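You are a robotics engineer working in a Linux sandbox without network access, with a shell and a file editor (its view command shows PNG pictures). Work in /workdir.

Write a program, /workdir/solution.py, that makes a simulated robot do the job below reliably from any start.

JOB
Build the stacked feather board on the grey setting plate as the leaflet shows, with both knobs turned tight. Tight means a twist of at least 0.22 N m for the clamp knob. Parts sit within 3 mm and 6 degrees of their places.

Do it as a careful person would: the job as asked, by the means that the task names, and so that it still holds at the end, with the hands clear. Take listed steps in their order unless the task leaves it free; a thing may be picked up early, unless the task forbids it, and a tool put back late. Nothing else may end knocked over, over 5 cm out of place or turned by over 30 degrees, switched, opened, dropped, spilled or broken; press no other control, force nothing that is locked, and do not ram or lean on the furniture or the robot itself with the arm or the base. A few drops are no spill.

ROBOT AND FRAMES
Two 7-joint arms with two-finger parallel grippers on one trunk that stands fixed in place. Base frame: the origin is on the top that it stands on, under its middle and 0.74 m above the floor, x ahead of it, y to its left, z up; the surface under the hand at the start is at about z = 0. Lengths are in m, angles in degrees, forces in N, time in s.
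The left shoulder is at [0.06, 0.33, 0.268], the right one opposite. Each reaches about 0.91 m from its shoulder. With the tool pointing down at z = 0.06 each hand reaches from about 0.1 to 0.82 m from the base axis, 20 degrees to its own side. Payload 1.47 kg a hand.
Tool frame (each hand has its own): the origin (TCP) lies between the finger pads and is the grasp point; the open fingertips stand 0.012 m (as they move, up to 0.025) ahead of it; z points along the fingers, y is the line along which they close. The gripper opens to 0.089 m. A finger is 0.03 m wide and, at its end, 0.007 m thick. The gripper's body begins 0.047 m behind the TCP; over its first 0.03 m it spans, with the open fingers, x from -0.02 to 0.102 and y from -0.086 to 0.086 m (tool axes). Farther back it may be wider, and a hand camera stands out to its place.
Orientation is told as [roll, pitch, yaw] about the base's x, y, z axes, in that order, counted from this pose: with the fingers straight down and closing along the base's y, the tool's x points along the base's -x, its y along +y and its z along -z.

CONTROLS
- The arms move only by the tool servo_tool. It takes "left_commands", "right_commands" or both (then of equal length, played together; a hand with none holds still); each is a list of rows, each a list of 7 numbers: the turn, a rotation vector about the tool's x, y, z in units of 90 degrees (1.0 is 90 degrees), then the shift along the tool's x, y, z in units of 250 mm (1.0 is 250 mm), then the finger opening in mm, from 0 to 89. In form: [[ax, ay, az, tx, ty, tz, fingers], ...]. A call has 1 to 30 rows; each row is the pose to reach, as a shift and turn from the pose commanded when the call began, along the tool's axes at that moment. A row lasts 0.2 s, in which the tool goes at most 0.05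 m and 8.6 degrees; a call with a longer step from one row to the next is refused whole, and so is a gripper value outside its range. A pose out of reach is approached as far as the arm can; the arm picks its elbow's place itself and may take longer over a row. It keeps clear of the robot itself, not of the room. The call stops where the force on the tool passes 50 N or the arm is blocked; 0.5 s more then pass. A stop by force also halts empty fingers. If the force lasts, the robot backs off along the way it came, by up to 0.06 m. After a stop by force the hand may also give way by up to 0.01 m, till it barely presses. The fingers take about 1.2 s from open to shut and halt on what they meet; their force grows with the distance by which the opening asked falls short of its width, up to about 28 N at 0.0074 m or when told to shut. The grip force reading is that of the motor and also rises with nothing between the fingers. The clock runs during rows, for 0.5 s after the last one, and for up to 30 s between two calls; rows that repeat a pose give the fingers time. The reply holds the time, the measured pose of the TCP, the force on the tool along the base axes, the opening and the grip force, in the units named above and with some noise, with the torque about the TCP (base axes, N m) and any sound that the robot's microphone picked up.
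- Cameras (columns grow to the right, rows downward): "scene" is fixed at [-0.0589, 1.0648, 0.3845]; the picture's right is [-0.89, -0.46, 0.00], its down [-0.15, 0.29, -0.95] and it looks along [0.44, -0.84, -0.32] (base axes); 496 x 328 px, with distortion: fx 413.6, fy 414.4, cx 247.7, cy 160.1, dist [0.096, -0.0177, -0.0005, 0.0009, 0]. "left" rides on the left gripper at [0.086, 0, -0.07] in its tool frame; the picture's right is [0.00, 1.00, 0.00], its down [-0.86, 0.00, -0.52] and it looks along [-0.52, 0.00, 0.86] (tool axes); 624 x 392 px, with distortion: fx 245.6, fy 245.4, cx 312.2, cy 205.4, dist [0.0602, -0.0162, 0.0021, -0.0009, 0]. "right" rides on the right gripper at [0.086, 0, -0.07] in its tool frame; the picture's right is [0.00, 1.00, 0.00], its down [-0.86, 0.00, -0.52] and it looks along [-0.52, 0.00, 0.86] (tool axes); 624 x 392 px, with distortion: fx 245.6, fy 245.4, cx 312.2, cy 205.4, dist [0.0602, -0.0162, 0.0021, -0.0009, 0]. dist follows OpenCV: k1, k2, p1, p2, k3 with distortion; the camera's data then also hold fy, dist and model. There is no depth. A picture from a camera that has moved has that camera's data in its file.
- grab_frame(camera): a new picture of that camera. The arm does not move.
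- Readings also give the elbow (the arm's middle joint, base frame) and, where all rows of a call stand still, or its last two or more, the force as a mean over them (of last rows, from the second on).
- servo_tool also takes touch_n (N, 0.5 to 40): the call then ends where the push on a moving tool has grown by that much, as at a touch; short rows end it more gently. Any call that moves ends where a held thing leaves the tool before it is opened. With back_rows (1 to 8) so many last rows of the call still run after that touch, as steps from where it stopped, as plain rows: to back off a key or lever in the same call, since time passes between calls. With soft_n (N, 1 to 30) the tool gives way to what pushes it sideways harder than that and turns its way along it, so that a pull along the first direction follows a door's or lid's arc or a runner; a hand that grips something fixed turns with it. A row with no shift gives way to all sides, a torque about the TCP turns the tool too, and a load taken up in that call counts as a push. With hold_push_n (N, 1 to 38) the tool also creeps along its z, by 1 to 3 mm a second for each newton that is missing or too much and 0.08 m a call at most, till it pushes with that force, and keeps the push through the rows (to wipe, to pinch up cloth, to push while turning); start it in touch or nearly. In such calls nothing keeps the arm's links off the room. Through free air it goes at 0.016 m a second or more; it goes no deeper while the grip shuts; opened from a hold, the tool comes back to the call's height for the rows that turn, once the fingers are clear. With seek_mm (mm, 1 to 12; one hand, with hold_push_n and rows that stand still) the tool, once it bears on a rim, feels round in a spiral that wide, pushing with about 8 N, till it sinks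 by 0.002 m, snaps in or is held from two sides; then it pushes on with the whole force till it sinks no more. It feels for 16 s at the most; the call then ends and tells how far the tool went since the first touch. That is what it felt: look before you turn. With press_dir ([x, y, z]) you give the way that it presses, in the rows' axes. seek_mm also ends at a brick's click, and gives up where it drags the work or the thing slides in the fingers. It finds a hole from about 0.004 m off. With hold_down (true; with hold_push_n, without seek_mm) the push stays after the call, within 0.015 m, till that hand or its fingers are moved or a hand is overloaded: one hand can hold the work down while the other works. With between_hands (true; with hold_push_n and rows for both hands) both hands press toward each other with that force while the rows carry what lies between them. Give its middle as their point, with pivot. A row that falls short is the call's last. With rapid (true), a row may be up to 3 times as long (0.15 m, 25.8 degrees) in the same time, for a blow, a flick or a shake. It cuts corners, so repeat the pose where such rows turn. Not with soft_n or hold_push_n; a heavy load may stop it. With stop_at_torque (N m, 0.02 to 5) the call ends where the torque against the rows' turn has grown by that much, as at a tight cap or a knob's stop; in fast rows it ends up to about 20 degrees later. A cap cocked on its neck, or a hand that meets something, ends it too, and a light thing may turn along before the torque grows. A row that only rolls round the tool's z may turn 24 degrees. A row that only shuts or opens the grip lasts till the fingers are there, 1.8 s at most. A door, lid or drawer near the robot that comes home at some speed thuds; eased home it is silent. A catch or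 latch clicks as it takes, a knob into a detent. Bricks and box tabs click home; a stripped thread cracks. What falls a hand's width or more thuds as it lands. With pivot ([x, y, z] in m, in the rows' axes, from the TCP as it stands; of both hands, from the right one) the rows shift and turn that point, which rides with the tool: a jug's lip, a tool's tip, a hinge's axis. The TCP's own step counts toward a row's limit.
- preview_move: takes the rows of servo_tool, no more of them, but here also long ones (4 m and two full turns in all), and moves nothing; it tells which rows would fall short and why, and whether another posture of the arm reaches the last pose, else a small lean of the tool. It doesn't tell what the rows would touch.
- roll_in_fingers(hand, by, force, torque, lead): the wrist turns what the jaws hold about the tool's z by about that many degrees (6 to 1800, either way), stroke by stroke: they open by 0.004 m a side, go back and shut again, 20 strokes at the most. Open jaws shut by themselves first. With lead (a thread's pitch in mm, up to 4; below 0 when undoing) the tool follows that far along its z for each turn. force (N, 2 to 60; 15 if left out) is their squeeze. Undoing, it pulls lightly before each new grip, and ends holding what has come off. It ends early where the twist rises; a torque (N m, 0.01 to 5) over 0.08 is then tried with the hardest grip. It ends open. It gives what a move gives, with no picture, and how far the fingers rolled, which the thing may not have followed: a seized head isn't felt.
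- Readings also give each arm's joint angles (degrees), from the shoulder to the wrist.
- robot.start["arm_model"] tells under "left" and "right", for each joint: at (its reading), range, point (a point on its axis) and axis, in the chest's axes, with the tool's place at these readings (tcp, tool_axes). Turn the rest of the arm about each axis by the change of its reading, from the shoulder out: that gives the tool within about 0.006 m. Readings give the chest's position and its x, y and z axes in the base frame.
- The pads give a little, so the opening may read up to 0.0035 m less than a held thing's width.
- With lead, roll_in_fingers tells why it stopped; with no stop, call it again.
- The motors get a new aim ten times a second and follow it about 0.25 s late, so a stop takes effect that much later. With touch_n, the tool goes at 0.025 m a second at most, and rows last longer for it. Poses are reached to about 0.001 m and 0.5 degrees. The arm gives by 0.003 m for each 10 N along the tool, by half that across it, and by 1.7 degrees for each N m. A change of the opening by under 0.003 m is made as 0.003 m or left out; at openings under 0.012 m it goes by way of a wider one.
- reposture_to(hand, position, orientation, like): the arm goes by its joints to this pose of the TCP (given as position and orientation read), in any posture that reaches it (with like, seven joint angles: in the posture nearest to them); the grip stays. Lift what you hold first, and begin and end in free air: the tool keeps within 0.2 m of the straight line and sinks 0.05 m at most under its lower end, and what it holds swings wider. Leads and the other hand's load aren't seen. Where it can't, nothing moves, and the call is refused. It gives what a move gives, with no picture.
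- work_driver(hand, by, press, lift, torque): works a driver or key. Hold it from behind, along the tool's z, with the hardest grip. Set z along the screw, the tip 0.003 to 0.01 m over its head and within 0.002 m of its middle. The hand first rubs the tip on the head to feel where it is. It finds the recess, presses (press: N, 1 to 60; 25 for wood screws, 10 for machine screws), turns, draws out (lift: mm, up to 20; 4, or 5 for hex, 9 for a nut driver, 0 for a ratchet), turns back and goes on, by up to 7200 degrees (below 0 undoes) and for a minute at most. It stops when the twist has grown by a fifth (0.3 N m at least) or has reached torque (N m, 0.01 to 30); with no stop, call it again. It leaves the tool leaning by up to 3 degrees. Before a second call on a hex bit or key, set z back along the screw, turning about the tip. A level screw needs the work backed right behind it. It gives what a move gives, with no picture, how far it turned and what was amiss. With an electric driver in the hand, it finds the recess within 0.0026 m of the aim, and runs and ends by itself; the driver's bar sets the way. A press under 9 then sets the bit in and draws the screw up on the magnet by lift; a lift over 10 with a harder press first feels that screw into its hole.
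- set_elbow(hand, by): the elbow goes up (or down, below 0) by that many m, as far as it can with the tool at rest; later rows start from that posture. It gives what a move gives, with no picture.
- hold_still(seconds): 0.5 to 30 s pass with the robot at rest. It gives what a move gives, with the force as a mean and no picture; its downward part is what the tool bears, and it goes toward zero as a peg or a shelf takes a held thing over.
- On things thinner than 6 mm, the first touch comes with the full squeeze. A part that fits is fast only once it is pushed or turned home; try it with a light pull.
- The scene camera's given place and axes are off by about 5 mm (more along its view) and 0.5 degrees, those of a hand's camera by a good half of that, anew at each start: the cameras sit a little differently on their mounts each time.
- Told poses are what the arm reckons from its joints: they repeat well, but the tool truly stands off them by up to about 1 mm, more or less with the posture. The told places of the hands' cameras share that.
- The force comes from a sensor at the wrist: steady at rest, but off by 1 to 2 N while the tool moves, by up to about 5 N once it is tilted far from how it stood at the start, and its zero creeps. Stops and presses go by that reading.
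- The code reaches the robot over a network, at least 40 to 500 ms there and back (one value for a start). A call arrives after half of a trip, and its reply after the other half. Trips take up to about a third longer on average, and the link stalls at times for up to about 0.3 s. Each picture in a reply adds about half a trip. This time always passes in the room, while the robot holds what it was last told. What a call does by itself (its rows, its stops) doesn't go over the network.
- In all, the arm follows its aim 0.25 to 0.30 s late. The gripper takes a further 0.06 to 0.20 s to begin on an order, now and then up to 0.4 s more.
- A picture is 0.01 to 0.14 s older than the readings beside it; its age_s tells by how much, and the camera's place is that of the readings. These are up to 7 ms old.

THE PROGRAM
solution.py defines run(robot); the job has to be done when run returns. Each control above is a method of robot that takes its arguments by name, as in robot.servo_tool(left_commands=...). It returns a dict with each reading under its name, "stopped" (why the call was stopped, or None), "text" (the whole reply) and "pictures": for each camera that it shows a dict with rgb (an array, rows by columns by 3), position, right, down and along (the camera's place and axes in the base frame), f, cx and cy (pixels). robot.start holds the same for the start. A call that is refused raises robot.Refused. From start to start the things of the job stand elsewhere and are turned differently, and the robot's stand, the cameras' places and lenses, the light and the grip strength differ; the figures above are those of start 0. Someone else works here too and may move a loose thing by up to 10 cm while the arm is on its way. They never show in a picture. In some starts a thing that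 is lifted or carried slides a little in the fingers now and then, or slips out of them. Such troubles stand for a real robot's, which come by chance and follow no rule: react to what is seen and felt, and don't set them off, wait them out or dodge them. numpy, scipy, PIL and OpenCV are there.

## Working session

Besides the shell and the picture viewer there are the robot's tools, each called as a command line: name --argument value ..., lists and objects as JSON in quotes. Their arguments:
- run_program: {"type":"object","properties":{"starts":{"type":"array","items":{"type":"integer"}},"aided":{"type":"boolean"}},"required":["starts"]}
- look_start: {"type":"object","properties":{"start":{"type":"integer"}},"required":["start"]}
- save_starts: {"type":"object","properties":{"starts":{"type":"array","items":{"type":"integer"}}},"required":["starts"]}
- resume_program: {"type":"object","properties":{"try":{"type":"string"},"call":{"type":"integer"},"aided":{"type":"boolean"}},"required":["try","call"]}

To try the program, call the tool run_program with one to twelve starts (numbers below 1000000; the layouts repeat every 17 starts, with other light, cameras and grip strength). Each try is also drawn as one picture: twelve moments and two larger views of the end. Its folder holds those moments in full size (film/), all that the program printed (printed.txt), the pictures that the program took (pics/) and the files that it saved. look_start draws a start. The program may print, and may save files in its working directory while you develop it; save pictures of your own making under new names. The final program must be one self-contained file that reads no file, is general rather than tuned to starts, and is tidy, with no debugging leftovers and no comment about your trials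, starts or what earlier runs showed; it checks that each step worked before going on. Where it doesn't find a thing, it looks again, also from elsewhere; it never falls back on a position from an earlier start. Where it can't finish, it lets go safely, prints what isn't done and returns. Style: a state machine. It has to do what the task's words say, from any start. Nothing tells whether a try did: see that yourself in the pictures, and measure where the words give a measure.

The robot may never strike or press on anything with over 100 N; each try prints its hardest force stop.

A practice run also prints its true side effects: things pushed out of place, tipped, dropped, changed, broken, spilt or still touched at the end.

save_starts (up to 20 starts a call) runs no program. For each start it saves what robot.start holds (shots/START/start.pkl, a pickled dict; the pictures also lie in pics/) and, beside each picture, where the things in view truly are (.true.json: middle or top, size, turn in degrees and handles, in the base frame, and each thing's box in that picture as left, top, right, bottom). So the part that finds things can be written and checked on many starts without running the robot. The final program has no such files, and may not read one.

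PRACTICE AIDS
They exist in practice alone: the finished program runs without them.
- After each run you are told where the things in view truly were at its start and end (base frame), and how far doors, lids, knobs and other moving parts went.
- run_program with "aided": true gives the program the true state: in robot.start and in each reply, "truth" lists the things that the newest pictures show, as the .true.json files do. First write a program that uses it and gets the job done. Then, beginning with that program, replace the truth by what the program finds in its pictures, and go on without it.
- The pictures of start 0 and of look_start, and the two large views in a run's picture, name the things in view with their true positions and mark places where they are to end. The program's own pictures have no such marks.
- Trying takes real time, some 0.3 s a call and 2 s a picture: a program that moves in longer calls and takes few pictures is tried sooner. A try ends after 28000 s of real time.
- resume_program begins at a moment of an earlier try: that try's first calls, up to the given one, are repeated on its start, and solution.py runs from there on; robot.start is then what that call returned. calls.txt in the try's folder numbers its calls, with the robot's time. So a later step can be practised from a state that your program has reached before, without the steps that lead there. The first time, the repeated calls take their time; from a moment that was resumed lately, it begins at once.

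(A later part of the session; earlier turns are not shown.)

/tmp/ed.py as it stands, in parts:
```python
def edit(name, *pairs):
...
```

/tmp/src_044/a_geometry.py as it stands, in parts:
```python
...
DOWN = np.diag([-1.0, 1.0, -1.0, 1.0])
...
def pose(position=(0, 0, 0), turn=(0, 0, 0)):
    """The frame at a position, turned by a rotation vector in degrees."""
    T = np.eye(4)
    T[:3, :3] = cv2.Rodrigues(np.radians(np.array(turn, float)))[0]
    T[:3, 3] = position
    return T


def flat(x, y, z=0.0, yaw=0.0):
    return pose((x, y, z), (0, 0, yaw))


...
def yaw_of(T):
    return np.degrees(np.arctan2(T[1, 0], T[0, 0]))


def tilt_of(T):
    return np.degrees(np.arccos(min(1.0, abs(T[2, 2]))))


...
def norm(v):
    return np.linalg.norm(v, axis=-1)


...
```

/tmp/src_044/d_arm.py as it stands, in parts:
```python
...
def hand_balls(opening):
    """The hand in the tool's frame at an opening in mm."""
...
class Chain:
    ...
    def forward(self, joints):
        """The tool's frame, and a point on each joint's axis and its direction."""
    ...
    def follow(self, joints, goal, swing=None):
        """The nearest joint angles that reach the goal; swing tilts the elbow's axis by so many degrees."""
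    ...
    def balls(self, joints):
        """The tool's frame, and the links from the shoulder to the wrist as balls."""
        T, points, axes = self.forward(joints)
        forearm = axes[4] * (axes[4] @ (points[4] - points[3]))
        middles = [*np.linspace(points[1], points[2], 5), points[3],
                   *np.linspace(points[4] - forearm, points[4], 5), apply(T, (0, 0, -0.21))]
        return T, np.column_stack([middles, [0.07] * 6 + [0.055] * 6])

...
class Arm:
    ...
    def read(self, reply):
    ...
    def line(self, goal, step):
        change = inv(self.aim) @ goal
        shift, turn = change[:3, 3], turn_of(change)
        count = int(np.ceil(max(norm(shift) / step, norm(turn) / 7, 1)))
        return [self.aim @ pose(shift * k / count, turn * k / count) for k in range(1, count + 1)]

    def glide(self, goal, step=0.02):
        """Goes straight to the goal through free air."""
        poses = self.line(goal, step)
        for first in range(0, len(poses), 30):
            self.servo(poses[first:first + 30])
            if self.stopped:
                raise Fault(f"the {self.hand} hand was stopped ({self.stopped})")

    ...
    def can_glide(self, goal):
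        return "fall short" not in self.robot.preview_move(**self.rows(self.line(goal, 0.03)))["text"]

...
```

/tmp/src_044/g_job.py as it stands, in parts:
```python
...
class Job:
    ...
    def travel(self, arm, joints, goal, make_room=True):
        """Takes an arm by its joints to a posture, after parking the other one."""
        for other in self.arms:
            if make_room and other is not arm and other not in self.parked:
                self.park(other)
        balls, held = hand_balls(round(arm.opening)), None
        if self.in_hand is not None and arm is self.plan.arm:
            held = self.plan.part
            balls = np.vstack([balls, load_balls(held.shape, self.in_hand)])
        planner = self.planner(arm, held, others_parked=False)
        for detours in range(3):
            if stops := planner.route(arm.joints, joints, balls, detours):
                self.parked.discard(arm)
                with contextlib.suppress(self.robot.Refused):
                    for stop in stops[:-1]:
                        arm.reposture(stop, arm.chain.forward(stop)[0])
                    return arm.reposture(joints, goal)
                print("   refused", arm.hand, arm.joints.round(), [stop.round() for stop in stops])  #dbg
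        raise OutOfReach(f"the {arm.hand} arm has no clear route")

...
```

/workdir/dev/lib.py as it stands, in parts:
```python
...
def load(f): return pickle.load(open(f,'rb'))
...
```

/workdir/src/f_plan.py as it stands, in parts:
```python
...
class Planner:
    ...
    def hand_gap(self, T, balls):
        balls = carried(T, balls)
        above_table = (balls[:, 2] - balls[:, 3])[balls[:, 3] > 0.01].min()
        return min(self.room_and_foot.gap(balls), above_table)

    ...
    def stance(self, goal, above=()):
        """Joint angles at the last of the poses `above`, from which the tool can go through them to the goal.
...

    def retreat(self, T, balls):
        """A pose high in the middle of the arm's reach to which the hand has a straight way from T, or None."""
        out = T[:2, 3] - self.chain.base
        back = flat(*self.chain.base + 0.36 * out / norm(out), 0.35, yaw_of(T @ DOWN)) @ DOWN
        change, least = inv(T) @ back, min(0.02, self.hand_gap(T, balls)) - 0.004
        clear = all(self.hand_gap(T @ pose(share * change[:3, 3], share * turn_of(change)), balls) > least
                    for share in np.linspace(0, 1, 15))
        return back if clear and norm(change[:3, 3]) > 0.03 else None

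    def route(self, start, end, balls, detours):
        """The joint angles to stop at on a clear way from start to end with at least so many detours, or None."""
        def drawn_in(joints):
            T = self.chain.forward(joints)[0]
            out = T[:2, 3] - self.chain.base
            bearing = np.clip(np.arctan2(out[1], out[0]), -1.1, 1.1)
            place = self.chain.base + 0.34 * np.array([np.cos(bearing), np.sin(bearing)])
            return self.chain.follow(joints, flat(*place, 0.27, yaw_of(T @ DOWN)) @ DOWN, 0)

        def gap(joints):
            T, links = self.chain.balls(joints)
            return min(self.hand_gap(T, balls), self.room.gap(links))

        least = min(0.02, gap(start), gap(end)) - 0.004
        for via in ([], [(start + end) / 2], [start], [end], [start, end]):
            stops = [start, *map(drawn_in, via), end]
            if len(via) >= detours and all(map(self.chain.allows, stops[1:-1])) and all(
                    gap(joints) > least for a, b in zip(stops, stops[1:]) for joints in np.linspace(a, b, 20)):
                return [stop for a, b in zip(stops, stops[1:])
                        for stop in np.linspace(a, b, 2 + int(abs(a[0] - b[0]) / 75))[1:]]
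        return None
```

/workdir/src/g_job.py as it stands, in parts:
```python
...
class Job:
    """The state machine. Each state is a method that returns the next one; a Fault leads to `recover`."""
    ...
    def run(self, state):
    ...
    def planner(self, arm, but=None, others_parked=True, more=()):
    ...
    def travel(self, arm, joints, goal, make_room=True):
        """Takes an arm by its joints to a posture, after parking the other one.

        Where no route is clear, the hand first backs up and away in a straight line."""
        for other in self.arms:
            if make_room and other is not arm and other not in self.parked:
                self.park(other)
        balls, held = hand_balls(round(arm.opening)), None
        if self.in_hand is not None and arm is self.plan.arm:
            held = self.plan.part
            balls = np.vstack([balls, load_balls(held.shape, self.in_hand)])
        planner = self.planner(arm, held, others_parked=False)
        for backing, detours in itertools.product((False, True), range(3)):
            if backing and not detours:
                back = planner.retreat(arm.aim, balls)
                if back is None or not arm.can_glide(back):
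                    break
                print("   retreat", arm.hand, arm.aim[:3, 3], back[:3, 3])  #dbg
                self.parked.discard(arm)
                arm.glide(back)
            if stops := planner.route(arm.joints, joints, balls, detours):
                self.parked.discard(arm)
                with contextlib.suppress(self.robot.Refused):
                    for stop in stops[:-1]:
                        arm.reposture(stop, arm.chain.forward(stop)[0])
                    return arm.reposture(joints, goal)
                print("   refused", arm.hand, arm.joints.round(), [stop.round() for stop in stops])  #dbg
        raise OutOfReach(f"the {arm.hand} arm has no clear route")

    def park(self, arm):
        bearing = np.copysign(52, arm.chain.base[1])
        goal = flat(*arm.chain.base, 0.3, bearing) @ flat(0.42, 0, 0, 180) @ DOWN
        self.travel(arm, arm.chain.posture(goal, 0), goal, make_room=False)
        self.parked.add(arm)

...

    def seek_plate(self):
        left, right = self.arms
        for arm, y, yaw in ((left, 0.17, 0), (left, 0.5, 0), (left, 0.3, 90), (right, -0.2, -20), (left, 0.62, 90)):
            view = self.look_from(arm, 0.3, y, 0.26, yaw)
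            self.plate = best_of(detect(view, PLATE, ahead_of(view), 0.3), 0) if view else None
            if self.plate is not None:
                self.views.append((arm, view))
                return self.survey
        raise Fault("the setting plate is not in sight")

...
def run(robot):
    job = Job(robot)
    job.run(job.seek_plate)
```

View /workdir/runs/051_start102/film.png

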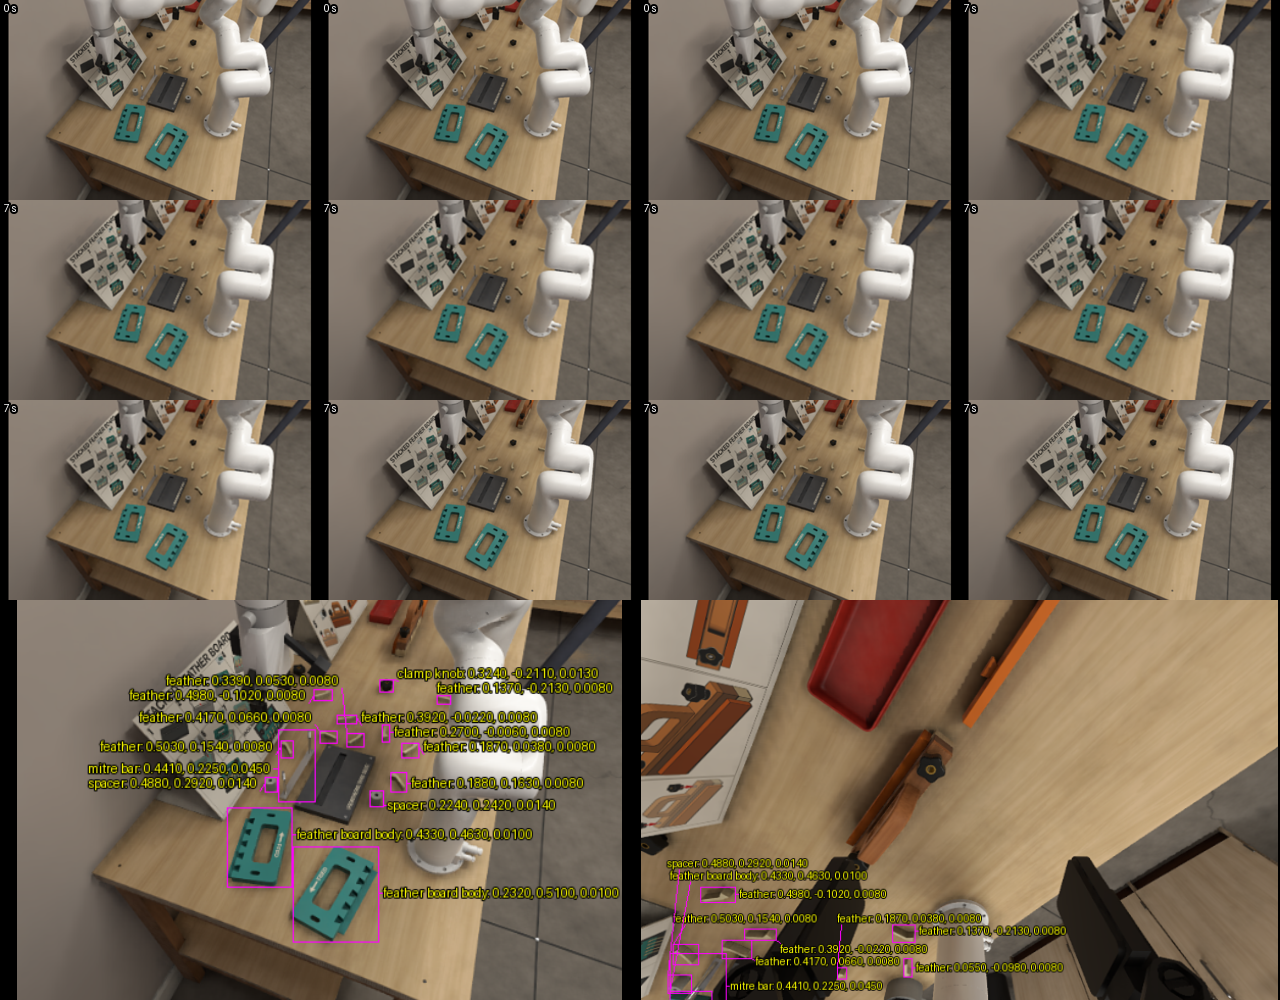

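```bash
cd /workdir; cat > /tmp/t4.py <<'E'
exec(open('/workdir/dev/lib.py').read())
class Sim:
    class Refused(Exception): pass
    def __init__(s,start): s.start=start
for k in (102,261,16,204):
    s=load(f'/workdir/shots/{k}/start.pkl'); j=Job(Sim(s)); L,R=j.arms
    print(k,L.joints,L.chain.limits.T, s['left_elbow'])
    def rp(arm):
        def f(q,goal): arm.joints=q; arm.pose=arm.aim=goal
        return f
    for a in j.arms: a.reposture=rp(a)
    j.park(R)
    pl=j.planner(L,None,False); balls=hand_balls(89)
    goal=flat(0.3,0.17,0.26,0)@DOWN; end=pl.stance(goal)[0]
    back=pl.retreat(L.aim,balls); q=L.joints
    for T in L.line(back,0.02): q=L.chain.follow(q,T)
    print(' after',q.round(),' end',end.round())
    for a in (L.joints,q):
      for joints in np.linspace(a,end,10):
        T,links=L.chain.balls(joints); print('   ',joints.round(),T[:3,3].round(2),round(tilt_of(T)),'%.3f %.3f'%(pl.hand_gap(T,balls),pl.room.gap(links)))
      print()
E
OMP_NUM_THREADS=1 python /tmp/t4.py
```

```text
102 [  67.    64.6 -109.2  108.4   59.6   98.4  132. ] [[-175. -116. -175.   -3. -175.  -95. -175.]
 [ 175.  118.  175.  181.  175.  178.  175.]] [0.2063, 0.113, 0.409]
 after [  80.   63. -130.  114.   46.  110.  127.]  end [  34.  -38.   -0.  145.   -0.   73. -146.]
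    [  67.   65. -109.  108.   60.   98.  132.] [0.53 0.37 0.25] 0 -0.000 0.098
    [ 63.  53. -97. 112.  53.  96. 101.] [0.49 0.38 0.19] 13 -0.019 0.098
    [ 60.  42. -85. 116.  46.  93.  70.] [0.46 0.36 0.15] 25 -0.038 0.041
    [ 56.  30. -73. 120.  40.  90.  39.] [0.42 0.32 0.12] 35 -0.042 0.002
    [ 52.  19. -61. 124.  33.  87.   8.] [0.39 0.27 0.13] 40 -0.024 -0.009
    [ 48.   8. -49. 129.  26.  84. -23.] [0.36 0.23 0.14] 41 -0.020 0.005
    [ 45.  -4. -36. 133.  20.  82. -54.] [0.34 0.2  0.17] 37 0.020 0.044
    [ 41. -15. -24. 137.  13.  79. -84.] [0.32 0.18 0.2 ] 28 0.056 0.098
    [  37.  -26.  -12.  141.    7.   76. -115.] [0.31 0.17 0.23] 16 0.101 0.098
    [  34.  -38.   -0.  145.   -0.   73. -146.] [0.3  0.17 0.26] 0 0.135 0.098

    [  80.   63. -130.  114.   46.  110.  127.] [0.42 0.36 0.35] 0 0.110 0.075
    [  75.   52. -116.  118.   41.  106.   97.] [0.41 0.39 0.27] 15 0.040 0.098
    [  70.   41. -101.  121.   36.  102.   67.] [0.38 0.38 0.2 ] 29 0.003 0.093
    [ 64.  30. -87. 125.  31.  98.  36.] [0.36 0.36 0.16] 39 0.006 0.029
    [ 59.  18. -72. 128.  26.  93.   6.] [0.34 0.31 0.14] 45 0.013 -0.003
    [ 54.   7. -58. 131.  21.  89. -25.] [0.33 0.27 0.14] 45 0.007 -0.000
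    [ 49.  -4. -43. 135.  15.  85. -55.] [0.31 0.23 0.16] 41 0.019 0.034
    [ 44. -15. -29. 138.  10.  81. -85.] [0.31 0.21 0.19] 31 0.054 0.092
    [  39.  -26.  -14.  141.    5.   77. -116.] [0.3  0.18 0.22] 17 0.103 0.098
    [  34.  -38.   -0.  145.   -0.   73. -146.] [0.3  0.17 0.26] 0 0.135 0.098

261 [  66.5   65.8 -111.5  110.4   59.4   99.8  128.6] [[-175. -116. -175.   -3. -175.  -95. -175.]
 [ 175.  118.  175.  181.  175.  178.  175.]] [0.208, 0.1119, 0.4061]
 after [  77.   64. -130.  114.   47.  111.  125.]  end [  34.  -38.    0.  145.   -0.   73. -146.]
    [  66.   66. -112.  110.   59.  100.  129.] [0.51 0.39 0.26] 0 0.004 0.098
    [ 63.  54. -99. 114.  53.  97.  98.] [0.48 0.39 0.19] 14 -0.019 0.098
    [ 59.  43. -87. 118.  46.  94.  68.] [0.44 0.37 0.14] 26 -0.038 0.038
    [ 56.  31. -74. 122.  40.  91.  37.] [0.41 0.33 0.12] 36 -0.035 -0.003
    [ 52.  20. -62. 126.  33.  88.   6.] [0.38 0.28 0.12] 41 -0.020 -0.017
    [ 48.   8. -50. 129.  26.  85. -24.] [0.36 0.24 0.14] 42 -0.020 -0.003
    [ 45.  -3. -37. 133.  20.  82. -55.] [0.34 0.21 0.16] 38 0.023 0.038
    [ 41. -15. -25. 137.  13.  79. -85.] [0.32 0.19 0.19] 29 0.058 0.098
    [  37.  -26.  -12.  141.    7.   76. -116.] [0.31 0.18 0.23] 16 0.102 0.098
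    [  34.  -38.    0.  145.   -0.   73. -146.] [0.3  0.17 0.26] 0 0.136 0.098

    [  77.   64. -130.  114.   47.  111.  125.] [0.42 0.37 0.35] 0 0.110 0.080
    [  72.   53. -116.  118.   42.  106.   95.] [0.4  0.4  0.27] 15 0.042 0.098
    [  67.   41. -101.  121.   36.  102.   65.] [0.38 0.39 0.2 ] 29 0.005 0.094
    [ 63.  30. -87. 124.  31.  98.  34.] [0.36 0.36 0.16] 39 0.008 0.029
    [ 58.  19. -72. 128.  26.  94.   4.] [0.34 0.32 0.14] 45 0.014 -0.004
    [ 53.   7. -58. 131.  21.  90. -26.] [0.33 0.28 0.14] 46 0.006 -0.002
    [ 48.  -4. -43. 134.  16.  86. -56.] [0.32 0.24 0.16] 41 0.018 0.032
    [ 43. -15. -29. 138.  10.  81. -86.] [0.31 0.21 0.19] 31 0.053 0.091
    [  39.  -26.  -14.  141.    5.   77. -116.] [0.3  0.19 0.22] 17 0.103 0.098
    [  34.  -38.    0.  145.   -0.   73. -146.] [0.3  0.17 0.26] 0 0.136 0.098

16 [-57.2 -24.5  42.9 130.4  17.6  69.  156.6] [[-175. -116. -175.   -3. -175.  -95. -175.]
 [ 175.  118.  175.  181.  175.  178.  175.]] [0.0428, 0.2381, 0.551]
 after [-56. -30.  36. 119.  17.  87. 155.]  end [  34.  -38.    0.  145.   -0.   73. -146.]
    [-57. -24.  43. 130.  18.  69. 157.] [0.44 0.38 0.25] 0 0.025 0.098
    [-47. -26.  38. 132.  16.  69. 123.] [0.43 0.35 0.25] 1 0.008 0.098
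    [-37. -27.  33. 134.  14.  70.  89.] [0.42 0.32 0.26] 2 0.011 0.098
    [-27. -29.  29. 135.  12.  70.  56.] [0.41 0.3  0.26] 2 0.025 0.098
    [-17. -30.  24. 137.  10.  71.  22.] [0.39 0.27 0.27] 3 0.057 0.098
    [ -7. -32.  19. 138.   8.  71. -12.] [0.38 0.25 0.27] 3 0.075 0.098
    [  3. -33.  14. 140.   6.  72. -45.] [0.36 0.22 0.27] 2 0.072 0.098
    [ 13. -35.  10. 141.   4.  72. -79.] [0.34 0.2  0.27] 2 0.086 0.098
    [  24.  -36.    5.  143.    2.   73. -113.] [0.32 0.19 0.26] 1 0.116 0.098
    [  34.  -38.    0.  145.   -0.   73. -146.] [0.3  0.17 0.26] 0 0.136 0.098

    [-56. -30.  36. 119.  17.  87. 155.] [0.42 0.38 0.35] 0 0.111 0.098
    [-46. -31.  32. 121.  15.  85. 121.] [0.41 0.35 0.34] 1 0.098 0.098
    [-36. -32.  28. 124.  13.  84.  88.] [0.4  0.33 0.34] 1 0.091 0.098
    [-26. -33.  24. 127.  11.  82.  54.] [0.39 0.3  0.33] 2 0.088 0.098
    [-16. -33.  20. 130.  10.  81.  21.] [0.38 0.28 0.32] 2 0.098 0.098
    [ -6. -34.  16. 133.   8.  79. -12.] [0.37 0.25 0.31] 2 0.104 0.098
    [  4. -35.  12. 136.   6.  78. -46.] [0.35 0.23 0.3 ] 2 0.092 0.098
    [ 14. -36.   8. 139.   4.  76. -79.] [0.34 0.21 0.29] 1 0.098 0.098
    [  24.  -37.    4.  142.    2.   75. -113.] [0.32 0.19 0.27] 1 0.119 0.098
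    [  34.  -38.    0.  145.   -0.   73. -146.] [0.3  0.17 0.26] 0 0.136 0.098

204 [  87.9  -30.9  -66.   123.7  -29.5   72.3 -144.8] [[-175. -116. -175.   -3. -175.  -95. -175.]
 [ 175.  118.  175.  181.  175.  178.  175.]] [0.103, 0.4642, 0.5311]
 after [  78.  -40.  -46.  118.  -28.   92. -141.]  end [  34.  -38.   -0.  145.   -0.   73. -146.]
    [  88.  -31.  -66.  124.  -30.   72. -145.] [0.47 0.25 0.24] 0 -0.004 0.098
    [  82.  -32.  -59.  126.  -26.   72. -145.] [0.45 0.24 0.26] 2 0.014 0.098
    [  76.  -32.  -51.  128.  -23.   72. -145.] [0.43 0.23 0.27] 4 0.036 0.098
    [  70.  -33.  -44.  131.  -20.   73. -145.] [0.41 0.21 0.28] 5 0.058 0.098
    [  64.  -34.  -37.  133.  -16.   73. -145.] [0.39 0.2  0.28] 5 0.078 0.098
    [  58.  -35.  -29.  135.  -13.   73. -146.] [0.37 0.19 0.29] 5 0.098 0.098
    [  52.  -35.  -22.  138.  -10.   73. -146.] [0.35 0.19 0.28] 4 0.116 0.098
    [  46.  -36.  -15.  140.   -7.   73. -146.] [0.33 0.18 0.28] 3 0.134 0.098
    [  40.  -37.   -7.  142.   -3.   73. -146.] [0.32 0.17 0.27] 2 0.144 0.098
    [  34.  -38.   -0.  145.   -0.   73. -146.] [0.3  0.17 0.26] 0 0.136 0.098

    [  78.  -40.  -46.  118.  -28.   92. -141.] [0.41 0.26 0.35] 0 0.112 0.098
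    [  73.  -39.  -41.  121.  -24.   90. -142.] [0.4  0.25 0.35] 1 0.120 0.098
    [  68.  -39.  -36.  124.  -21.   88. -142.] [0.38 0.23 0.35] 2 0.127 0.098
    [  64.  -39.  -31.  127.  -18.   86. -143.] [0.37 0.22 0.34] 3 0.133 0.098
    [  59.  -39.  -26.  130.  -15.   84. -144.] [0.35 0.21 0.34] 3 0.139 0.098
    [  54.  -39.  -21.  133.  -12.   81. -144.] [0.34 0.2  0.33] 3 0.144 0.098
    [  49.  -38.  -15.  136.   -9.   79. -145.] [0.33 0.19 0.31] 3 0.148 0.098
    [  44.  -38.  -10.  139.   -6.   77. -145.] [0.32 0.18 0.3 ] 2 0.151 0.098
    [  39.  -38.   -5.  142.   -3.   75. -146.] [0.31 0.17 0.28] 1 0.143 0.098
    [  34.  -38.   -0.  145.   -0.   73. -146.] [0.3  0.17 0.26] 0 0.136 0.098
```

```bash
cd /workdir; cp -r src /tmp/src_retreat; cat > /tmp/e1.py <<'E'
exec(open('/workdir/dev/ed.py').read())
import shutil
s=open('/workdir/src/f_plan.py').read()
a=s.index('    def retreat(self, T, balls):'); b=s.index('    def route(self')
s=s[:a]+s[b:]
open('/workdir/src/f_plan.py','w').write(s)
edit('f_plan.py',
'''        """The joint angles to stop at on a clear way from start to end with at least so many detours, or None."""
        def drawn_in(joints):
''','''        """The joint angles to stop at on a clear way from start to end with at least so many detours, or None.

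        On the longest way the hand stays drawn in while an elbow that is swung far out comes round bit by bit."""
        def drawn_in(joints, swing):
''',
'''flat(*place, 0.27, yaw_of(T @ DOWN)) @ DOWN, 0)''','''flat(*place, 0.27, yaw_of(T @ DOWN)) @ DOWN, swing)''',
'''        for via in ([], [(start + end) / 2], [start], [end], [start, end]):
            stops = [start, *map(drawn_in, via), end]
''','''        for via in ([], [(start + end) / 2], [start], [end], [start, end], np.linspace(start, end, 5)):
            stops = [start, *[drawn_in(joints, 0 if len(via) < 3 else None) for joints in via], end]
''')
edit('g_job.py',
'''        """Takes an arm by its joints to a posture, after parking the other one.

        Where no route is clear, the hand first backs up and away in a straight line."""
''','''        """Takes an arm by its joints to a posture, after parking the other one."""
''',
'''        for backing, detours in itertools.product((False, True), range(3)):
            if backing and not detours:
                back = planner.retreat(arm.aim, balls)
                if back is None or not arm.can_glide(back):
                    break
                print("   retreat", arm.hand, arm.aim[:3, 3], back[:3, 3])  #dbg
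                self.parked.discard(arm)
                arm.glide(back)
''','''        for detours in range(3):
''')
E
python /tmp/e1.py; python build.py dev cap=45; head -20 dev/lib.py; OMP_NUM_THREADS=1 python /tmp/t3.py
```

```text
2145 lines
import glob,pickle,json,time,sys
exec(''.join(open(f).read() for f in sorted(glob.glob('/workdir/src/[a-z]_*.py'))))
np.set_printoptions(precision=3,suppress=True,linewidth=170)
def load(f): return pickle.load(open(f,'rb'))
_a=np.radians(31.1); CAM=np.eye(4); CAM[:3,:3]=np.array([[0,1,0],[-np.cos(_a),0,-np.sin(_a)],[-np.sin(_a),0,np.cos(_a)]]).T; CAM[:3,3]=[0.086,0,-0.07]
def mkview(p,g=88.8): return View(p,camera_frame(p)@inv(CAM),CAM,g)
OFF={'feather':(-0.008,-0.0115),'feather board body':(0,-0.007),'clamp knob':(0.002,0),'spacer':(0,0),'mitre bar':(0,0)}
SH={'feather':FEATHER,'feather board body':BODY,'clamp knob':KNOB,'spacer':SPACER,'mitre bar':BAR}
def true_pose(t): return flat(t['centre'][0],t['centre'][1],t['foot_top_z'][0],t['yaw'])@flat(-OFF[t['name']][0],-OFF[t['name']][1])
def overlay(v,items,k=2.0,crop=None,mask=False,gamma=1.0):
    im=v.rgb[...,::-1].copy()
    if mask: im[v.hidden]=im[v.hidden]*0.7+[40,0,40]
    im=cv2.resize((255*(im/255)**gamma).clip(0,255).astype(np.uint8),None,fx=k,fy=k,interpolation=cv2.INTER_CUBIC)
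    for P,col in items:
        for u in v.project(P): cv2.circle(im,tuple(int(x) for x in ((u+0.5)*k-0.5)*16),12,col,-1,cv2.LINE_AA,4)
    if crop: im=im[int(crop[1]*k):int(crop[3]*k),int(crop[0]*k):int(crop[2]*k)]
    return im[::-1,::-1]
def sheet(ims,n,name='a'):
    ims=list(ims)
    while len(ims)%n: ims.append(ims[0]*0)
1 ok 1 rrrll [0.3684, 0.5246, 0.3336] [-49. -23.  13. 121.   5.  81. 143.] [0.4582, 0.0639, 0.2407] [  41.   17.    4.   93.   -1.   70. -134.]
16 ok 1 rllllll [0.44, 0.3839, 0.25] [-57. -24.  43. 130.  18.  69. 157.] [0.5333, 0.0224, 0.2604] [  22.   24.   19.   81.   -8.   76. -138.]
102 ok None rr [0.5296, 0.3729, 0.2518] [  67.   65. -109.  108.   60.   98.  132.] [0.3874, -0.0562, 0.2813] [  36.  -10.    3.  119.    1.   71. -141.]
204 ok 1 rrl [0.4717, 0.2515, 0.2447] [  88.  -31.  -66.  124.  -30.   72. -145.] [0.4459, -0.1245, 0.2761] [  42.   -8.  -13.  117.   -2.   70. -150.]
211 ok 1 rl [0.5468, 0.0395, 0.2601] [   4.   21.   33.   88.  -12.   74. -142.] [0.4409, -0.4086, 0.3038] [-61. -24.  41. 122.  16.  78. 154.]
247 ok 1 rll [0.3544, 0.5336, 0.325] [-49. -24.  11. 124.   5.  80. 141.] [0.5396, 0.0143, 0.2481] [  18.   25.   23.   83.  -10.   74. -138.]
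257 ok 1 rrrll [0.3421, 0.4163, 0.3397] [-48. -39.  21. 130.  13.  88. 148.] [0.4623, 0.0249, 0.2451] [  34.   12.    8.   99.   -2.   69. -137.]
261 ok None rr [0.5148, 0.3872, 0.256] [  66.   66. -112.  110.   59.  100.  129.] [0.3887, -0.048, 0.323] [  36.   -9.    4.  111.    1.   78. -140.]
273 ok 1 rll [0.3846, 0.41, 0.2895] [-42. -31.  23. 133.  12.  76. 154.] [0.5408, 0.0088, 0.2677] [  18.   24.   23.   80.   -9.   77. -139.]
[[ 0.068 -0.073  0.244]
 [ 0.277 -0.667  0.24 ]] [[0.547 0.731 0.349]
 [0.541 0.084 0.35 ]]
```

```bash
cd /workdir; cat > /tmp/t4.py <<'E'
exec(open('/workdir/dev/lib.py').read())
class Sim:
    class Refused(Exception): pass
    def __init__(s,start): s.start=start
for k in (102,261):
    s=load(f'/workdir/shots/{k}/start.pkl'); j=Job(Sim(s)); L,R=j.arms
    def rp(arm):
        def f(q,goal): arm.joints=q; arm.pose=arm.aim=goal
        return f
    for a in j.arms: a.reposture=rp(a)
    j.park(R)
    pl=j.planner(L,None,False); balls=hand_balls(89); ch=L.chain
    goal=flat(0.3,0.17,0.26,0)@DOWN; end=pl.stance(goal)[0]
    def drawn_in(joints, swing):
            T = ch.forward(joints)[0]
            out = T[:2, 3] - ch.base
            bearing = np.clip(np.arctan2(out[1], out[0]), -1.1, 1.1)
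            place = ch.base + 0.34 * np.array([np.cos(bearing), np.sin(bearing)])
            return ch.follow(joints, flat(*place, 0.27, yaw_of(T @ DOWN)) @ DOWN, swing)
    stops=[L.joints,*[drawn_in(q,None) for q in np.linspace(L.joints,end,5)],end]
    print(np.array(stops).round())
    for a,b in zip(stops,stops[1:]):
      for joints in np.linspace(a,b,5):
        T,links=L.chain.balls(joints); print('   ',joints.round(),T[:3,3].round(2),round(tilt_of(T)),'%.3f %.3f'%(pl.hand_gap(T,balls),pl.room.gap(links)))
      print()
E
OMP_NUM_THREADS=1 python /tmp/t4.py
```

```text
[[  67.   65. -109.  108.   60.   98.  132.]
 [  87.   70. -127.  130.   50.  102.  126.]
 [ 105.   53. -128.  132.   39.   87.   69.]
 [  53.  -33.  -33.  135.  -18.   74.   37.]
 [  42.  -27.  -12.  135.   -6.   72.  -51.]
 [  34.  -27.   -0.  136.   -0.   71. -146.]
 [  34.  -38.   -0.  145.   -0.   73. -146.]]
    [  67.   65. -109.  108.   60.   98.  132.] [0.53 0.37 0.25] 0 -0.000 0.098
    [  72.   66. -114.  114.   57.   99.  130.] [0.5  0.37 0.26] 1 0.006 0.092
    [  77.   67. -118.  119.   55.  100.  129.] [0.46 0.37 0.26] 1 0.012 0.070
    [  82.   69. -122.  125.   53.  101.  127.] [0.43 0.36 0.27] 1 0.038 0.049
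    [  87.   70. -127.  130.   50.  102.  126.] [0.4  0.36 0.27] 0 0.070 0.029

    [  87.   70. -127.  130.   50.  102.  126.] [0.4  0.36 0.27] 0 0.070 0.029
    [  91.   66. -127.  131.   47.   98.  111.] [0.4  0.36 0.27] 0 0.059 0.038
    [  96.   61. -127.  131.   45.   95.   97.] [0.4  0.35 0.27] 0 0.049 0.054
    [ 100.   57. -128.  132.   42.   91.   83.] [0.4  0.35 0.27] 0 0.041 0.074
    [ 105.   53. -128.  132.   39.   87.   69.] [0.4  0.35 0.27] 0 0.034 0.096

    [ 105.   53. -128.  132.   39.   87.   69.] [0.4  0.35 0.27] 0 0.034 0.096
    [  92.   31. -104.  133.   25.   84.   61.] [0.36 0.36 0.16] 25 0.018 0.059
    [ 79.  10. -80. 134.  11.  81.  53.] [0.34 0.32 0.12] 35 -0.005 0.005
    [ 66. -11. -57. 134.  -4.  78.  45.] [0.35 0.27 0.16] 26 -0.005 0.058
    [ 53. -33. -33. 135. -18.  74.  37.] [0.39 0.25 0.27] 0 0.072 0.098

    [ 53. -33. -33. 135. -18.  74.  37.] [0.39 0.25 0.27] 0 0.072 0.098
    [ 51. -31. -27. 135. -15.  74.  15.] [0.38 0.23 0.27] 0 0.072 0.098
    [ 48. -30. -22. 135. -12.  73.  -7.] [0.38 0.21 0.27] 0 0.066 0.098
    [ 45. -29. -17. 135.  -9.  72. -29.] [0.37 0.19 0.27] 0 0.065 0.098
    [ 42. -27. -12. 135.  -6.  72. -51.] [0.36 0.17 0.27] 0 0.070 0.098

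    [ 42. -27. -12. 135.  -6.  72. -51.] [0.36 0.17 0.27] 0 0.070 0.098
    [ 40. -27.  -9. 135.  -4.  71. -75.] [0.36 0.16 0.27] 0 0.074 0.098
    [ 38. -27.  -6. 135.  -3.  71. -99.] [0.35 0.16 0.27] 0 0.084 0.098
    [  36.  -27.   -3.  136.   -1.   71. -122.] [0.35 0.15 0.27] 0 0.102 0.098
    [  34.  -27.   -0.  136.   -0.   71. -146.] [0.34 0.14 0.27] 0 0.124 0.098

    [  34.  -27.   -0.  136.   -0.   71. -146.] [0.34 0.14 0.27] 0 0.124 0.098
    [  34.  -30.   -0.  138.   -0.   72. -146.] [0.33 0.15 0.27] 0 0.135 0.098
    [  34.  -32.   -0.  140.   -0.   72. -146.] [0.32 0.16 0.27] 0 0.145 0.098
    [  34.  -35.   -0.  142.   -0.   73. -146.] [0.31 0.16 0.26] 0 0.148 0.098
    [  34.  -38.   -0.  145.   -0.   73. -146.] [0.3  0.17 0.26] 0 0.135 0.098

[[  66.   66. -112.  110.   59.  100.  129.]
 [  84.   71. -127.  130.   51.  103.  123.]
 [ 101.   54. -128.  132.   39.   88.   67.]
 [  53.  -33.  -33.  135.  -18.   74.   36.]
 [  42.  -28.  -12.  135.   -6.   72.  -51.]
 [  34.  -27.    0.  136.   -0.   71. -146.]
 [  34.  -38.    0.  145.   -0.   73. -146.]]
    [  66.   66. -112.  110.   59.  100.  129.] [0.51 0.39 0.26] 0 0.004 0.098
    [  71.   67. -115.  115.   57.  101.  127.] [0.49 0.38 0.26] 1 0.009 0.093
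    [  75.   68. -119.  120.   55.  101.  126.] [0.46 0.38 0.27] 1 0.017 0.072
    [  80.   70. -123.  125.   53.  102.  124.] [0.43 0.38 0.27] 1 0.043 0.052
    [  84.   71. -127.  130.   51.  103.  123.] [0.4  0.37 0.27] 0 0.071 0.033

    [  84.   71. -127.  130.   51.  103.  123.] [0.4  0.37 0.27] 0 0.071 0.033
    [  88.   67. -127.  131.   48.   99.  109.] [0.4  0.37 0.27] 0 0.060 0.039
    [  93.   62. -127.  131.   45.   95.   95.] [0.4  0.37 0.27] 0 0.050 0.051
    [  97.   58. -128.  132.   42.   92.   81.] [0.4  0.36 0.27] 0 0.042 0.069
    [ 101.   54. -128.  132.   39.   88.   67.] [0.4  0.36 0.27] 0 0.035 0.090

    [ 101.   54. -128.  132.   39.   88.   67.] [0.4  0.36 0.27] 0 0.035 0.090
    [  89.   32. -104.  133.   25.   85.   59.] [0.36 0.37 0.16] 26 0.020 0.060
    [ 77.  10. -81. 134.  11.  81.  51.] [0.33 0.33 0.12] 36 -0.004 0.004
    [ 65. -11. -57. 134.  -4.  78.  44.] [0.36 0.28 0.16] 26 -0.005 0.057
    [ 53. -33. -33. 135. -18.  74.  36.] [0.39 0.26 0.27] 0 0.071 0.098

    [ 53. -33. -33. 135. -18.  74.  36.] [0.39 0.26 0.27] 0 0.071 0.098
    [ 50. -32. -28. 135. -15.  74.  14.] [0.39 0.24 0.27] 0 0.071 0.098
    [ 47. -30. -23. 135. -12.  73.  -8.] [0.38 0.21 0.27] 1 0.064 0.098
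    [ 45. -29. -17. 135.  -9.  72. -29.] [0.37 0.19 0.27] 0 0.063 0.098
    [ 42. -28. -12. 135.  -6.  72. -51.] [0.36 0.17 0.27] 0 0.069 0.098

    [ 42. -28. -12. 135.  -6.  72. -51.] [0.36 0.17 0.27] 0 0.069 0.098
    [ 40. -27.  -9. 135.  -4.  72. -75.] [0.36 0.16 0.27] 0 0.074 0.098
    [ 38. -27.  -6. 135.  -3.  71. -99.] [0.35 0.16 0.27] 0 0.084 0.098
    [  36.  -27.   -3.  136.   -1.   71. -123.] [0.35 0.15 0.27] 0 0.101 0.098
    [  34.  -27.    0.  136.   -0.   71. -146.] [0.34 0.14 0.27] 0 0.124 0.098

    [  34.  -27.    0.  136.   -0.   71. -146.] [0.34 0.14 0.27] 0 0.124 0.098
    [  34.  -30.    0.  138.   -0.   72. -146.] [0.33 0.15 0.27] 0 0.135 0.098
    [  34.  -32.    0.  140.   -0.   72. -146.] [0.32 0.16 0.27] 0 0.145 0.098
    [  34.  -35.    0.  142.   -0.   73. -146.] [0.31 0.16 0.26] 0 0.148 0.098
    [  34.  -38.    0.  145.   -0.   73. -146.] [0.3  0.17 0.26] 0 0.136 0.098
```

```bash
cd /workdir; cat > /tmp/t5.py <<'E'
exec(open('/workdir/dev/lib.py').read())
class Sim:
    class Refused(Exception): pass
    def __init__(s,start): s.start=start
rows=[]
for k in list(range(17))+[102]+list(range(200,280)):
    s=load(f'/workdir/shots/{k}/start.pkl'); j=Job(Sim(s))
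    for a in j.arms:
        T,p,ax=a.chain.forward(a.joints); sw=np.degrees(np.arcsin(ax[3,2]))
        q=a.joints
        for t in np.linspace(sw,0,30):
            q2=a.chain.follow(q,T,t)
            if q2 is None: break
            q=q2
        rows.append((abs(sw),k,a.hand,a.joints.round(),q.round(),a.pose[:3,3].round(2), round(norm(a.pose[:2,3]-a.chain.base),2)))
rows.sort(key=lambda r:-r[0])
for r in rows[:14]: print('%.0f'%r[0],*r[1:])
print()
for r in sorted(rows,key=lambda r:-abs(r[3][2]))[:14]: print('%.0f'%r[0],*r[1:])
E
OMP_NUM_THREADS=1 python /tmp/t5.py
```

```text
59 102 left [  67.   65. -109.  108.   60.   98.  132.] [  98.    2. -103.  114.    2.   67.  173.] [0.53 0.37 0.25] 0.47
58 261 left [  66.   66. -112.  110.   59.  100.  129.] [ 172.    3. -179.  116.    0.   67.  173.] [0.51 0.39 0.26] 0.46
38 219 right [  88.  -47.  -58.  129.  -38.   83. -133.] [  12.  -20.   -0.  132.    0.   68. -168.] [ 0.42 -0.25  0.26] 0.37
38 279 right [  69.  -48.  -56.  134.  -39.   80. -148.] [  -3.  -22.   -0.  137.   -0.   66. -183.] [ 0.42 -0.35  0.24] 0.36
35 262 right [  86.  -47.  -52.  122.  -35.   91. -135.] [  11.  -23.   -0.  125.   -0.   78. -169.] [ 0.42 -0.26  0.31] 0.36
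34 278 left [  78.  -50.  -46.  131.  -34.   89. -134.] [  11.  -30.   -0.  134.    0.   76. -169.] [0.38 0.27 0.3 ] 0.33
32 6 left [  80.  -48.  -46.  128.  -32.   89. -134.] [  13.  -28.   -0.  131.   -0.   77. -167.] [0.39 0.25 0.31] 0.34
32 227 left [  80.  -44.  -49.  132.  -32.   81. -134.] [  15.  -25.   -0.  134.    0.   71. -165.] [0.4  0.24 0.27] 0.35
30 3 right [  91.  -39.  -52.  120.  -30.   87. -132.] [  20.  -20.   -0.  121.   -0.   78. -160.] [ 0.42 -0.2   0.32] 0.38
29 0 left [  81.  -40.  -50.  129.  -30.   81. -135.] [  17.  -23.   -0.  131.   -0.   72. -163.] [0.4  0.23 0.28] 0.36
29 210 left [  83.  -43.  -46.  122.  -29.   90. -135.] [  15.  -25.   -0.  124.   -0.   81. -164.] [0.4  0.24 0.33] 0.35
29 228 right [  72.  -51.  -39.  126.  -29.   97. -139.] [   7.  -34.   -0.  129.   -0.   86. -173.] [ 0.36 -0.29  0.34] 0.3
29 245 right [  66.  -55.  -36.  130.  -29.   98. -141.] [   3.  -39.   -0.  132.   -0.   87. -177.] [ 0.34 -0.31  0.34] 0.28
28 253 right [  74.  -43.  -44.  130.  -28.   85. -138.] [  14.  -27.   -0.  131.   -0.   76. -166.] [ 0.39 -0.25  0.3 ] 0.34

58 261 left [  66.   66. -112.  110.   59.  100.  129.] [ 172.    3. -179.  116.    0.   67.  173.] [0.51 0.39 0.26] 0.46
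59 102 left [  67.   65. -109.  108.   60.   98.  132.] [  98.    2. -103.  114.    2.   67.  173.] [0.53 0.37 0.25] 0.47
28 204 left [  88.  -31.  -66.  124.  -30.   72. -145.] [  11.  -10.   -0.  125.   -0.   65. -169.] [0.47 0.25 0.24] 0.42
38 219 right [  88.  -47.  -58.  129.  -38.   83. -133.] [  12.  -20.   -0.  132.    0.   68. -168.] [ 0.42 -0.25  0.26] 0.37
38 279 right [  69.  -48.  -56.  134.  -39.   80. -148.] [  -3.  -22.   -0.  137.   -0.   66. -183.] [ 0.42 -0.35  0.24] 0.36
16 233 left [  76.  -20.  -55.  119.  -17.   74. -152.] [  14.  -11.   -0.  120.    0.   71. -166.] [0.47 0.23 0.28] 0.42
35 262 right [  86.  -47.  -52.  122.  -35.   91. -135.] [  11.  -23.   -0.  125.   -0.   78. -169.] [ 0.42 -0.26  0.31] 0.36
30 3 right [  91.  -39.  -52.  120.  -30.   87. -132.] [  20.  -20.   -0.  121.   -0.   78. -160.] [ 0.42 -0.2   0.32] 0.38
20 13 right [  86.  -26.  -52.  121.  -21.   76. -138.] [  24.  -14.   -0.  122.   -0.   72. -156.] [ 0.43 -0.17  0.29] 0.4
17 216 right [  83.  -21.  -52.  124.  -18.   71. -141.] [  24.  -12.   -0.  125.   -0.   68. -156.] [ 0.43 -0.16  0.26] 0.41
24 200 right [  80.  -32.  -51.  131.  -25.   72. -138.] [  20.  -18.   -0.  132.    0.   66. -160.] [ 0.42 -0.2   0.25] 0.38
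14 267 right [  83.  -19.  -51.  121.  -15.   72. -142.] [  26.  -11.   -0.  121.   -0.   70. -155.] [ 0.44 -0.15  0.27] 0.42
29 0 left [  81.  -40.  -50.  129.  -30.   81. -135.] [  17.  -23.   -0.  131.   -0.   72. -163.] [0.4  0.23 0.28] 0.36
26 276 right [  63.  -35.  -50.  123.  -27.   82. -157.] [  -2.  -20.   -0.  125.   -0.   75. -182.] [ 0.44 -0.34  0.3 ] 0.38
```

```bash
cd /workdir; cat > /tmp/e1.py <<'E'
exec(open('/workdir/dev/ed.py').read())
edit('f_plan.py',
'''On the longest way the hand stays drawn in while an elbow that is swung far out comes round bit by bit.''',
'''On the longest way the hand stays drawn in while the elbow and the wrist come round bit by bit.''')
edit('g_job.py',
'''    def seek_plate(self):
''','''    def raise_elbows(self):
        """An elbow that hangs far out to the side comes up first, with the hand at rest."""
        for arm in self.arms:
            if abs(arm.chain.forward(arm.joints)[2][3, 2]) > 0.65:
                arm.read(self.robot.set_elbow(hand=arm.hand, by=0.2))
                print("   elbow", arm.hand, arm.joints, arm.text[:300])  #dbg
        return self.seek_plate

    def seek_plate(self):
''',
'job.run(job.seek_plate)','job.run(job.raise_elbows)')
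E
python /tmp/e1.py; sed -i 's/job.run(job.seek_plate)/job.run(job.raise_elbows)/' dev/debug.py; python build.py dev cap=40
```

```text
2153 lines
```

run_program --starts '[102,261,16]' --aided true

```text
start 102: the program ran to its end; ended at 7 s after 3 calls; force stops 0; side effects: none; picture: runs/052_start102/film.png
truly, at the start (base frame, m): mitre bar middle [0.441, 0.225, 0.045], turned -91.0 degrees; feather board body middle [0.232, 0.51, 0.01], turned -99.0 degrees; feather middle [0.392, -0.022, 0.008], turned 152.0 degrees; feather middle [0.503, 0.154, 0.008], turned -108.0 degrees; feather middle [0.339, 0.053, 0.008], turned -179.0 degrees; feather middle [0.188, 0.163, 0.008], turned -107.0 degrees; feather board body middle [0.433, 0.463, 0.01], turned 103.0 degrees; feather middle [0.417, 0.066, 0.008], turned -73.0 degrees; feather middle [0.187, 0.038, 0.008], turned 179.0 degrees; feather middle [0.27, -0.006, 0.008], turned 37.0 degrees; feather middle [0.498, -0.102, 0.008], turned 166.0 degrees; spacer middle [0.224, 0.242, 0.014], turned -171.0 degrees; spacer middle [0.488, 0.292, 0.014], turned -143.0 degrees; clamp knob middle [0.324, -0.211, 0.013], turned 79.0 degrees; clamp knob middle [0.614, -0.189, 0.013], turned 53.0 degrees; feather board leaflet middle [0.644, 0.22, 0.133], turned -90.0 degrees
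truly, at the end (base frame, m): mitre bar middle [0.441, 0.225, 0.045], turned -91.0 degrees; feather board body middle [0.232, 0.51, 0.01], turned -99.0 degrees; feather middle [0.392, -0.022, 0.008], turned 152.0 degrees; feather middle [0.503, 0.154, 0.008], turned -108.0 degrees; feather middle [0.339, 0.053, 0.008], turned -179.0 degrees; feather middle [0.137, -0.213, 0.008], turned 116.0 degrees; feather middle [0.188, 0.163, 0.008], turned -107.0 degrees; feather board body middle [0.433, 0.463, 0.01], turned 103.0 degrees; feather middle [0.055, -0.098, 0.008], turned 60.0 degrees; feather middle [0.417, 0.066, 0.008], turned -73.0 degrees; feather middle [0.187, 0.038, 0.008], turned 179.0 degrees; feather middle [0.27, -0.006, 0.008], turned 37.0 degrees; feather middle [0.498, -0.102, 0.008], turned 166.0 degrees; spacer middle [0.224, 0.242, 0.014], turned -171.0 degrees; spacer middle [0.488, 0.292, 0.014], turned -143.0 degrees; clamp knob middle [0.324, -0.211, 0.013], turned 79.0 degrees

start 261: the program ran to its end; ended at 7 s after 3 calls; force stops 0; side effects: none; picture: runs/052_start261/film.png
truly, at the start (base frame, m): mitre bar middle [0.425, 0.271, 0.045], turned -100.0 degrees; feather board body middle [0.153, 0.487, 0.01], turned -89.0 degrees; feather middle [0.246, -0.027, 0.008], turned -52.0 degrees; feather middle [0.136, 0.143, 0.008], turned 115.0 degrees; feather middle [0.184, -0.096, 0.008], turned -89.0 degrees; feather middle [0.265, 0.055, 0.008], turned -176.0 degrees; feather middle [0.546, -0.08, 0.008], turned -93.0 degrees; feather board body middle [0.361, 0.497, 0.01], turned 106.0 degrees; feather middle [0.168, 0.293, 0.008], turned -50.0 degrees; feather middle [0.142, 0.077, 0.008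], turned -2.0 degrees; feather middle [0.381, -0.007, 0.008], turned -175.0 degrees; feather middle [0.266, -0.112, 0.008], turned -150.0 degrees; feather middle [0.325, -0.224, 0.008], turned 34.0 degrees; spacer middle [0.424, 0.119, 0.014], turned 169.0 degrees; clamp knob middle [0.367, 0.083, 0.013], turned -35.0 degrees; clamp knob middle [0.368, -0.145, 0.013], turned -39.0 degrees
truly, at the end (base frame, m): mitre bar middle [0.425, 0.271, 0.045], turned -100.0 degrees; feather board body middle [0.153, 0.487, 0.01], turned -89.0 degrees; feather middle [0.246, -0.027, 0.008], turned -52.0 degrees; feather middle [0.136, 0.143, 0.008], turned 115.0 degrees; feather middle [0.184, -0.096, 0.008], turned -89.0 degrees; feather middle [0.265, 0.055, 0.008], turned -176.0 degrees; feather middle [0.546, -0.08, 0.008], turned -93.0 degrees; feather board body middle [0.361, 0.497, 0.01], turned 106.0 degrees; feather middle [0.168, 0.293, 0.008], turned -50.0 degrees; feather middle [0.142, 0.077, 0.008], turned -2.0 degrees; feather middle [0.381, -0.007, 0.008], turned -175.0 degrees; feather middle [0.266, -0.112, 0.008], turned -150.0 degrees; feather middle [0.325, -0.224, 0.008], turned 34.0 degrees; spacer middle [0.424, 0.119, 0.014], turned 169.0 degrees; spacer middle [0.091, -0.032, 0.014], turned -123.0 degrees; clamp knob middle [0.367, 0.083, 0.013], turned -35.0 degrees

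start 16: the program ran to its end; ended at 94 s after 51 calls; force stops 0; side effects: none; picture: runs/052_start16/film.png
truly, at the start (base frame, m): mitre bar middle [0.453, 0.276, 0.045], turned -89.0 degrees; feather board body middle [0.147, 0.568, 0.01], turned -99.0 degrees; feather middle [0.296, 0.089, 0.008], turned 148.0 degrees; feather middle [0.211, -0.185, 0.008], turned -131.0 degrees; feather middle [0.45, 0.051, 0.008], turned 134.0 degrees; feather middle [0.408, -0.052, 0.008], turned 55.0 degrees; feather board body middle [0.336, 0.535, 0.01], turned 59.0 degrees; feather middle [0.5, 0.337, 0.008], turned 178.0 degrees; feather middle [0.217, 0.038, 0.008], turned -162.0 degrees; feather middle [0.21, 0.233, 0.008], turned 96.0 degrees; feather middle [0.511, -0.041, 0.008], turned 3.0 degrees; feather middle [0.099, -0.019, 0.008], turned -71.0 degrees; spacer middle [0.391, -0.223, 0.014], turned -133.0 degrees; spacer middle [0.303, -0.08, 0.014], turned 7.0 degrees; clamp knob middle [0.331, 0.017, 0.013], turned 111.0 degrees; clamp knob middle [0.408, 0.13, 0.013], turned 103.0 degrees
truly, at the end (base frame, m): mitre bar middle [0.453, 0.276, 0.045], turned -89.0 degrees; feather board body middle [0.147, 0.568, 0.01], turned -99.0 degrees; feather middle [0.296, 0.089, 0.008], turned 148.0 degrees; feather middle [0.191, 0.356, 0.008], turned 44.0 degrees; feather middle [0.211, -0.185, 0.008], turned -131.0 degrees; feather middle [0.45, 0.051, 0.008], turned 134.0 degrees; feather middle [0.408, -0.052, 0.008], turned 55.0 degrees; feather board body middle [0.336, 0.535, 0.01], turned 59.0 degrees; feather middle [0.5, 0.337, 0.008], turned 178.0 degrees; feather middle [0.217, 0.038, 0.008], turned -162.0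 degrees; feather middle [0.21, 0.233, 0.008], turned 96.0 degrees; feather middle [0.511, -0.041, 0.008], turned 3.0 degrees; feather middle [0.099, -0.019, 0.008], turned -71.0 degrees; spacer middle [0.391, -0.223, 0.014], turned -133.0 degrees; spacer middle [0.303, -0.08, 0.014], turned 7.0 degrees; clamp knob middle [0.331, 0.017, 0.013], turned 111.0 degrees
```

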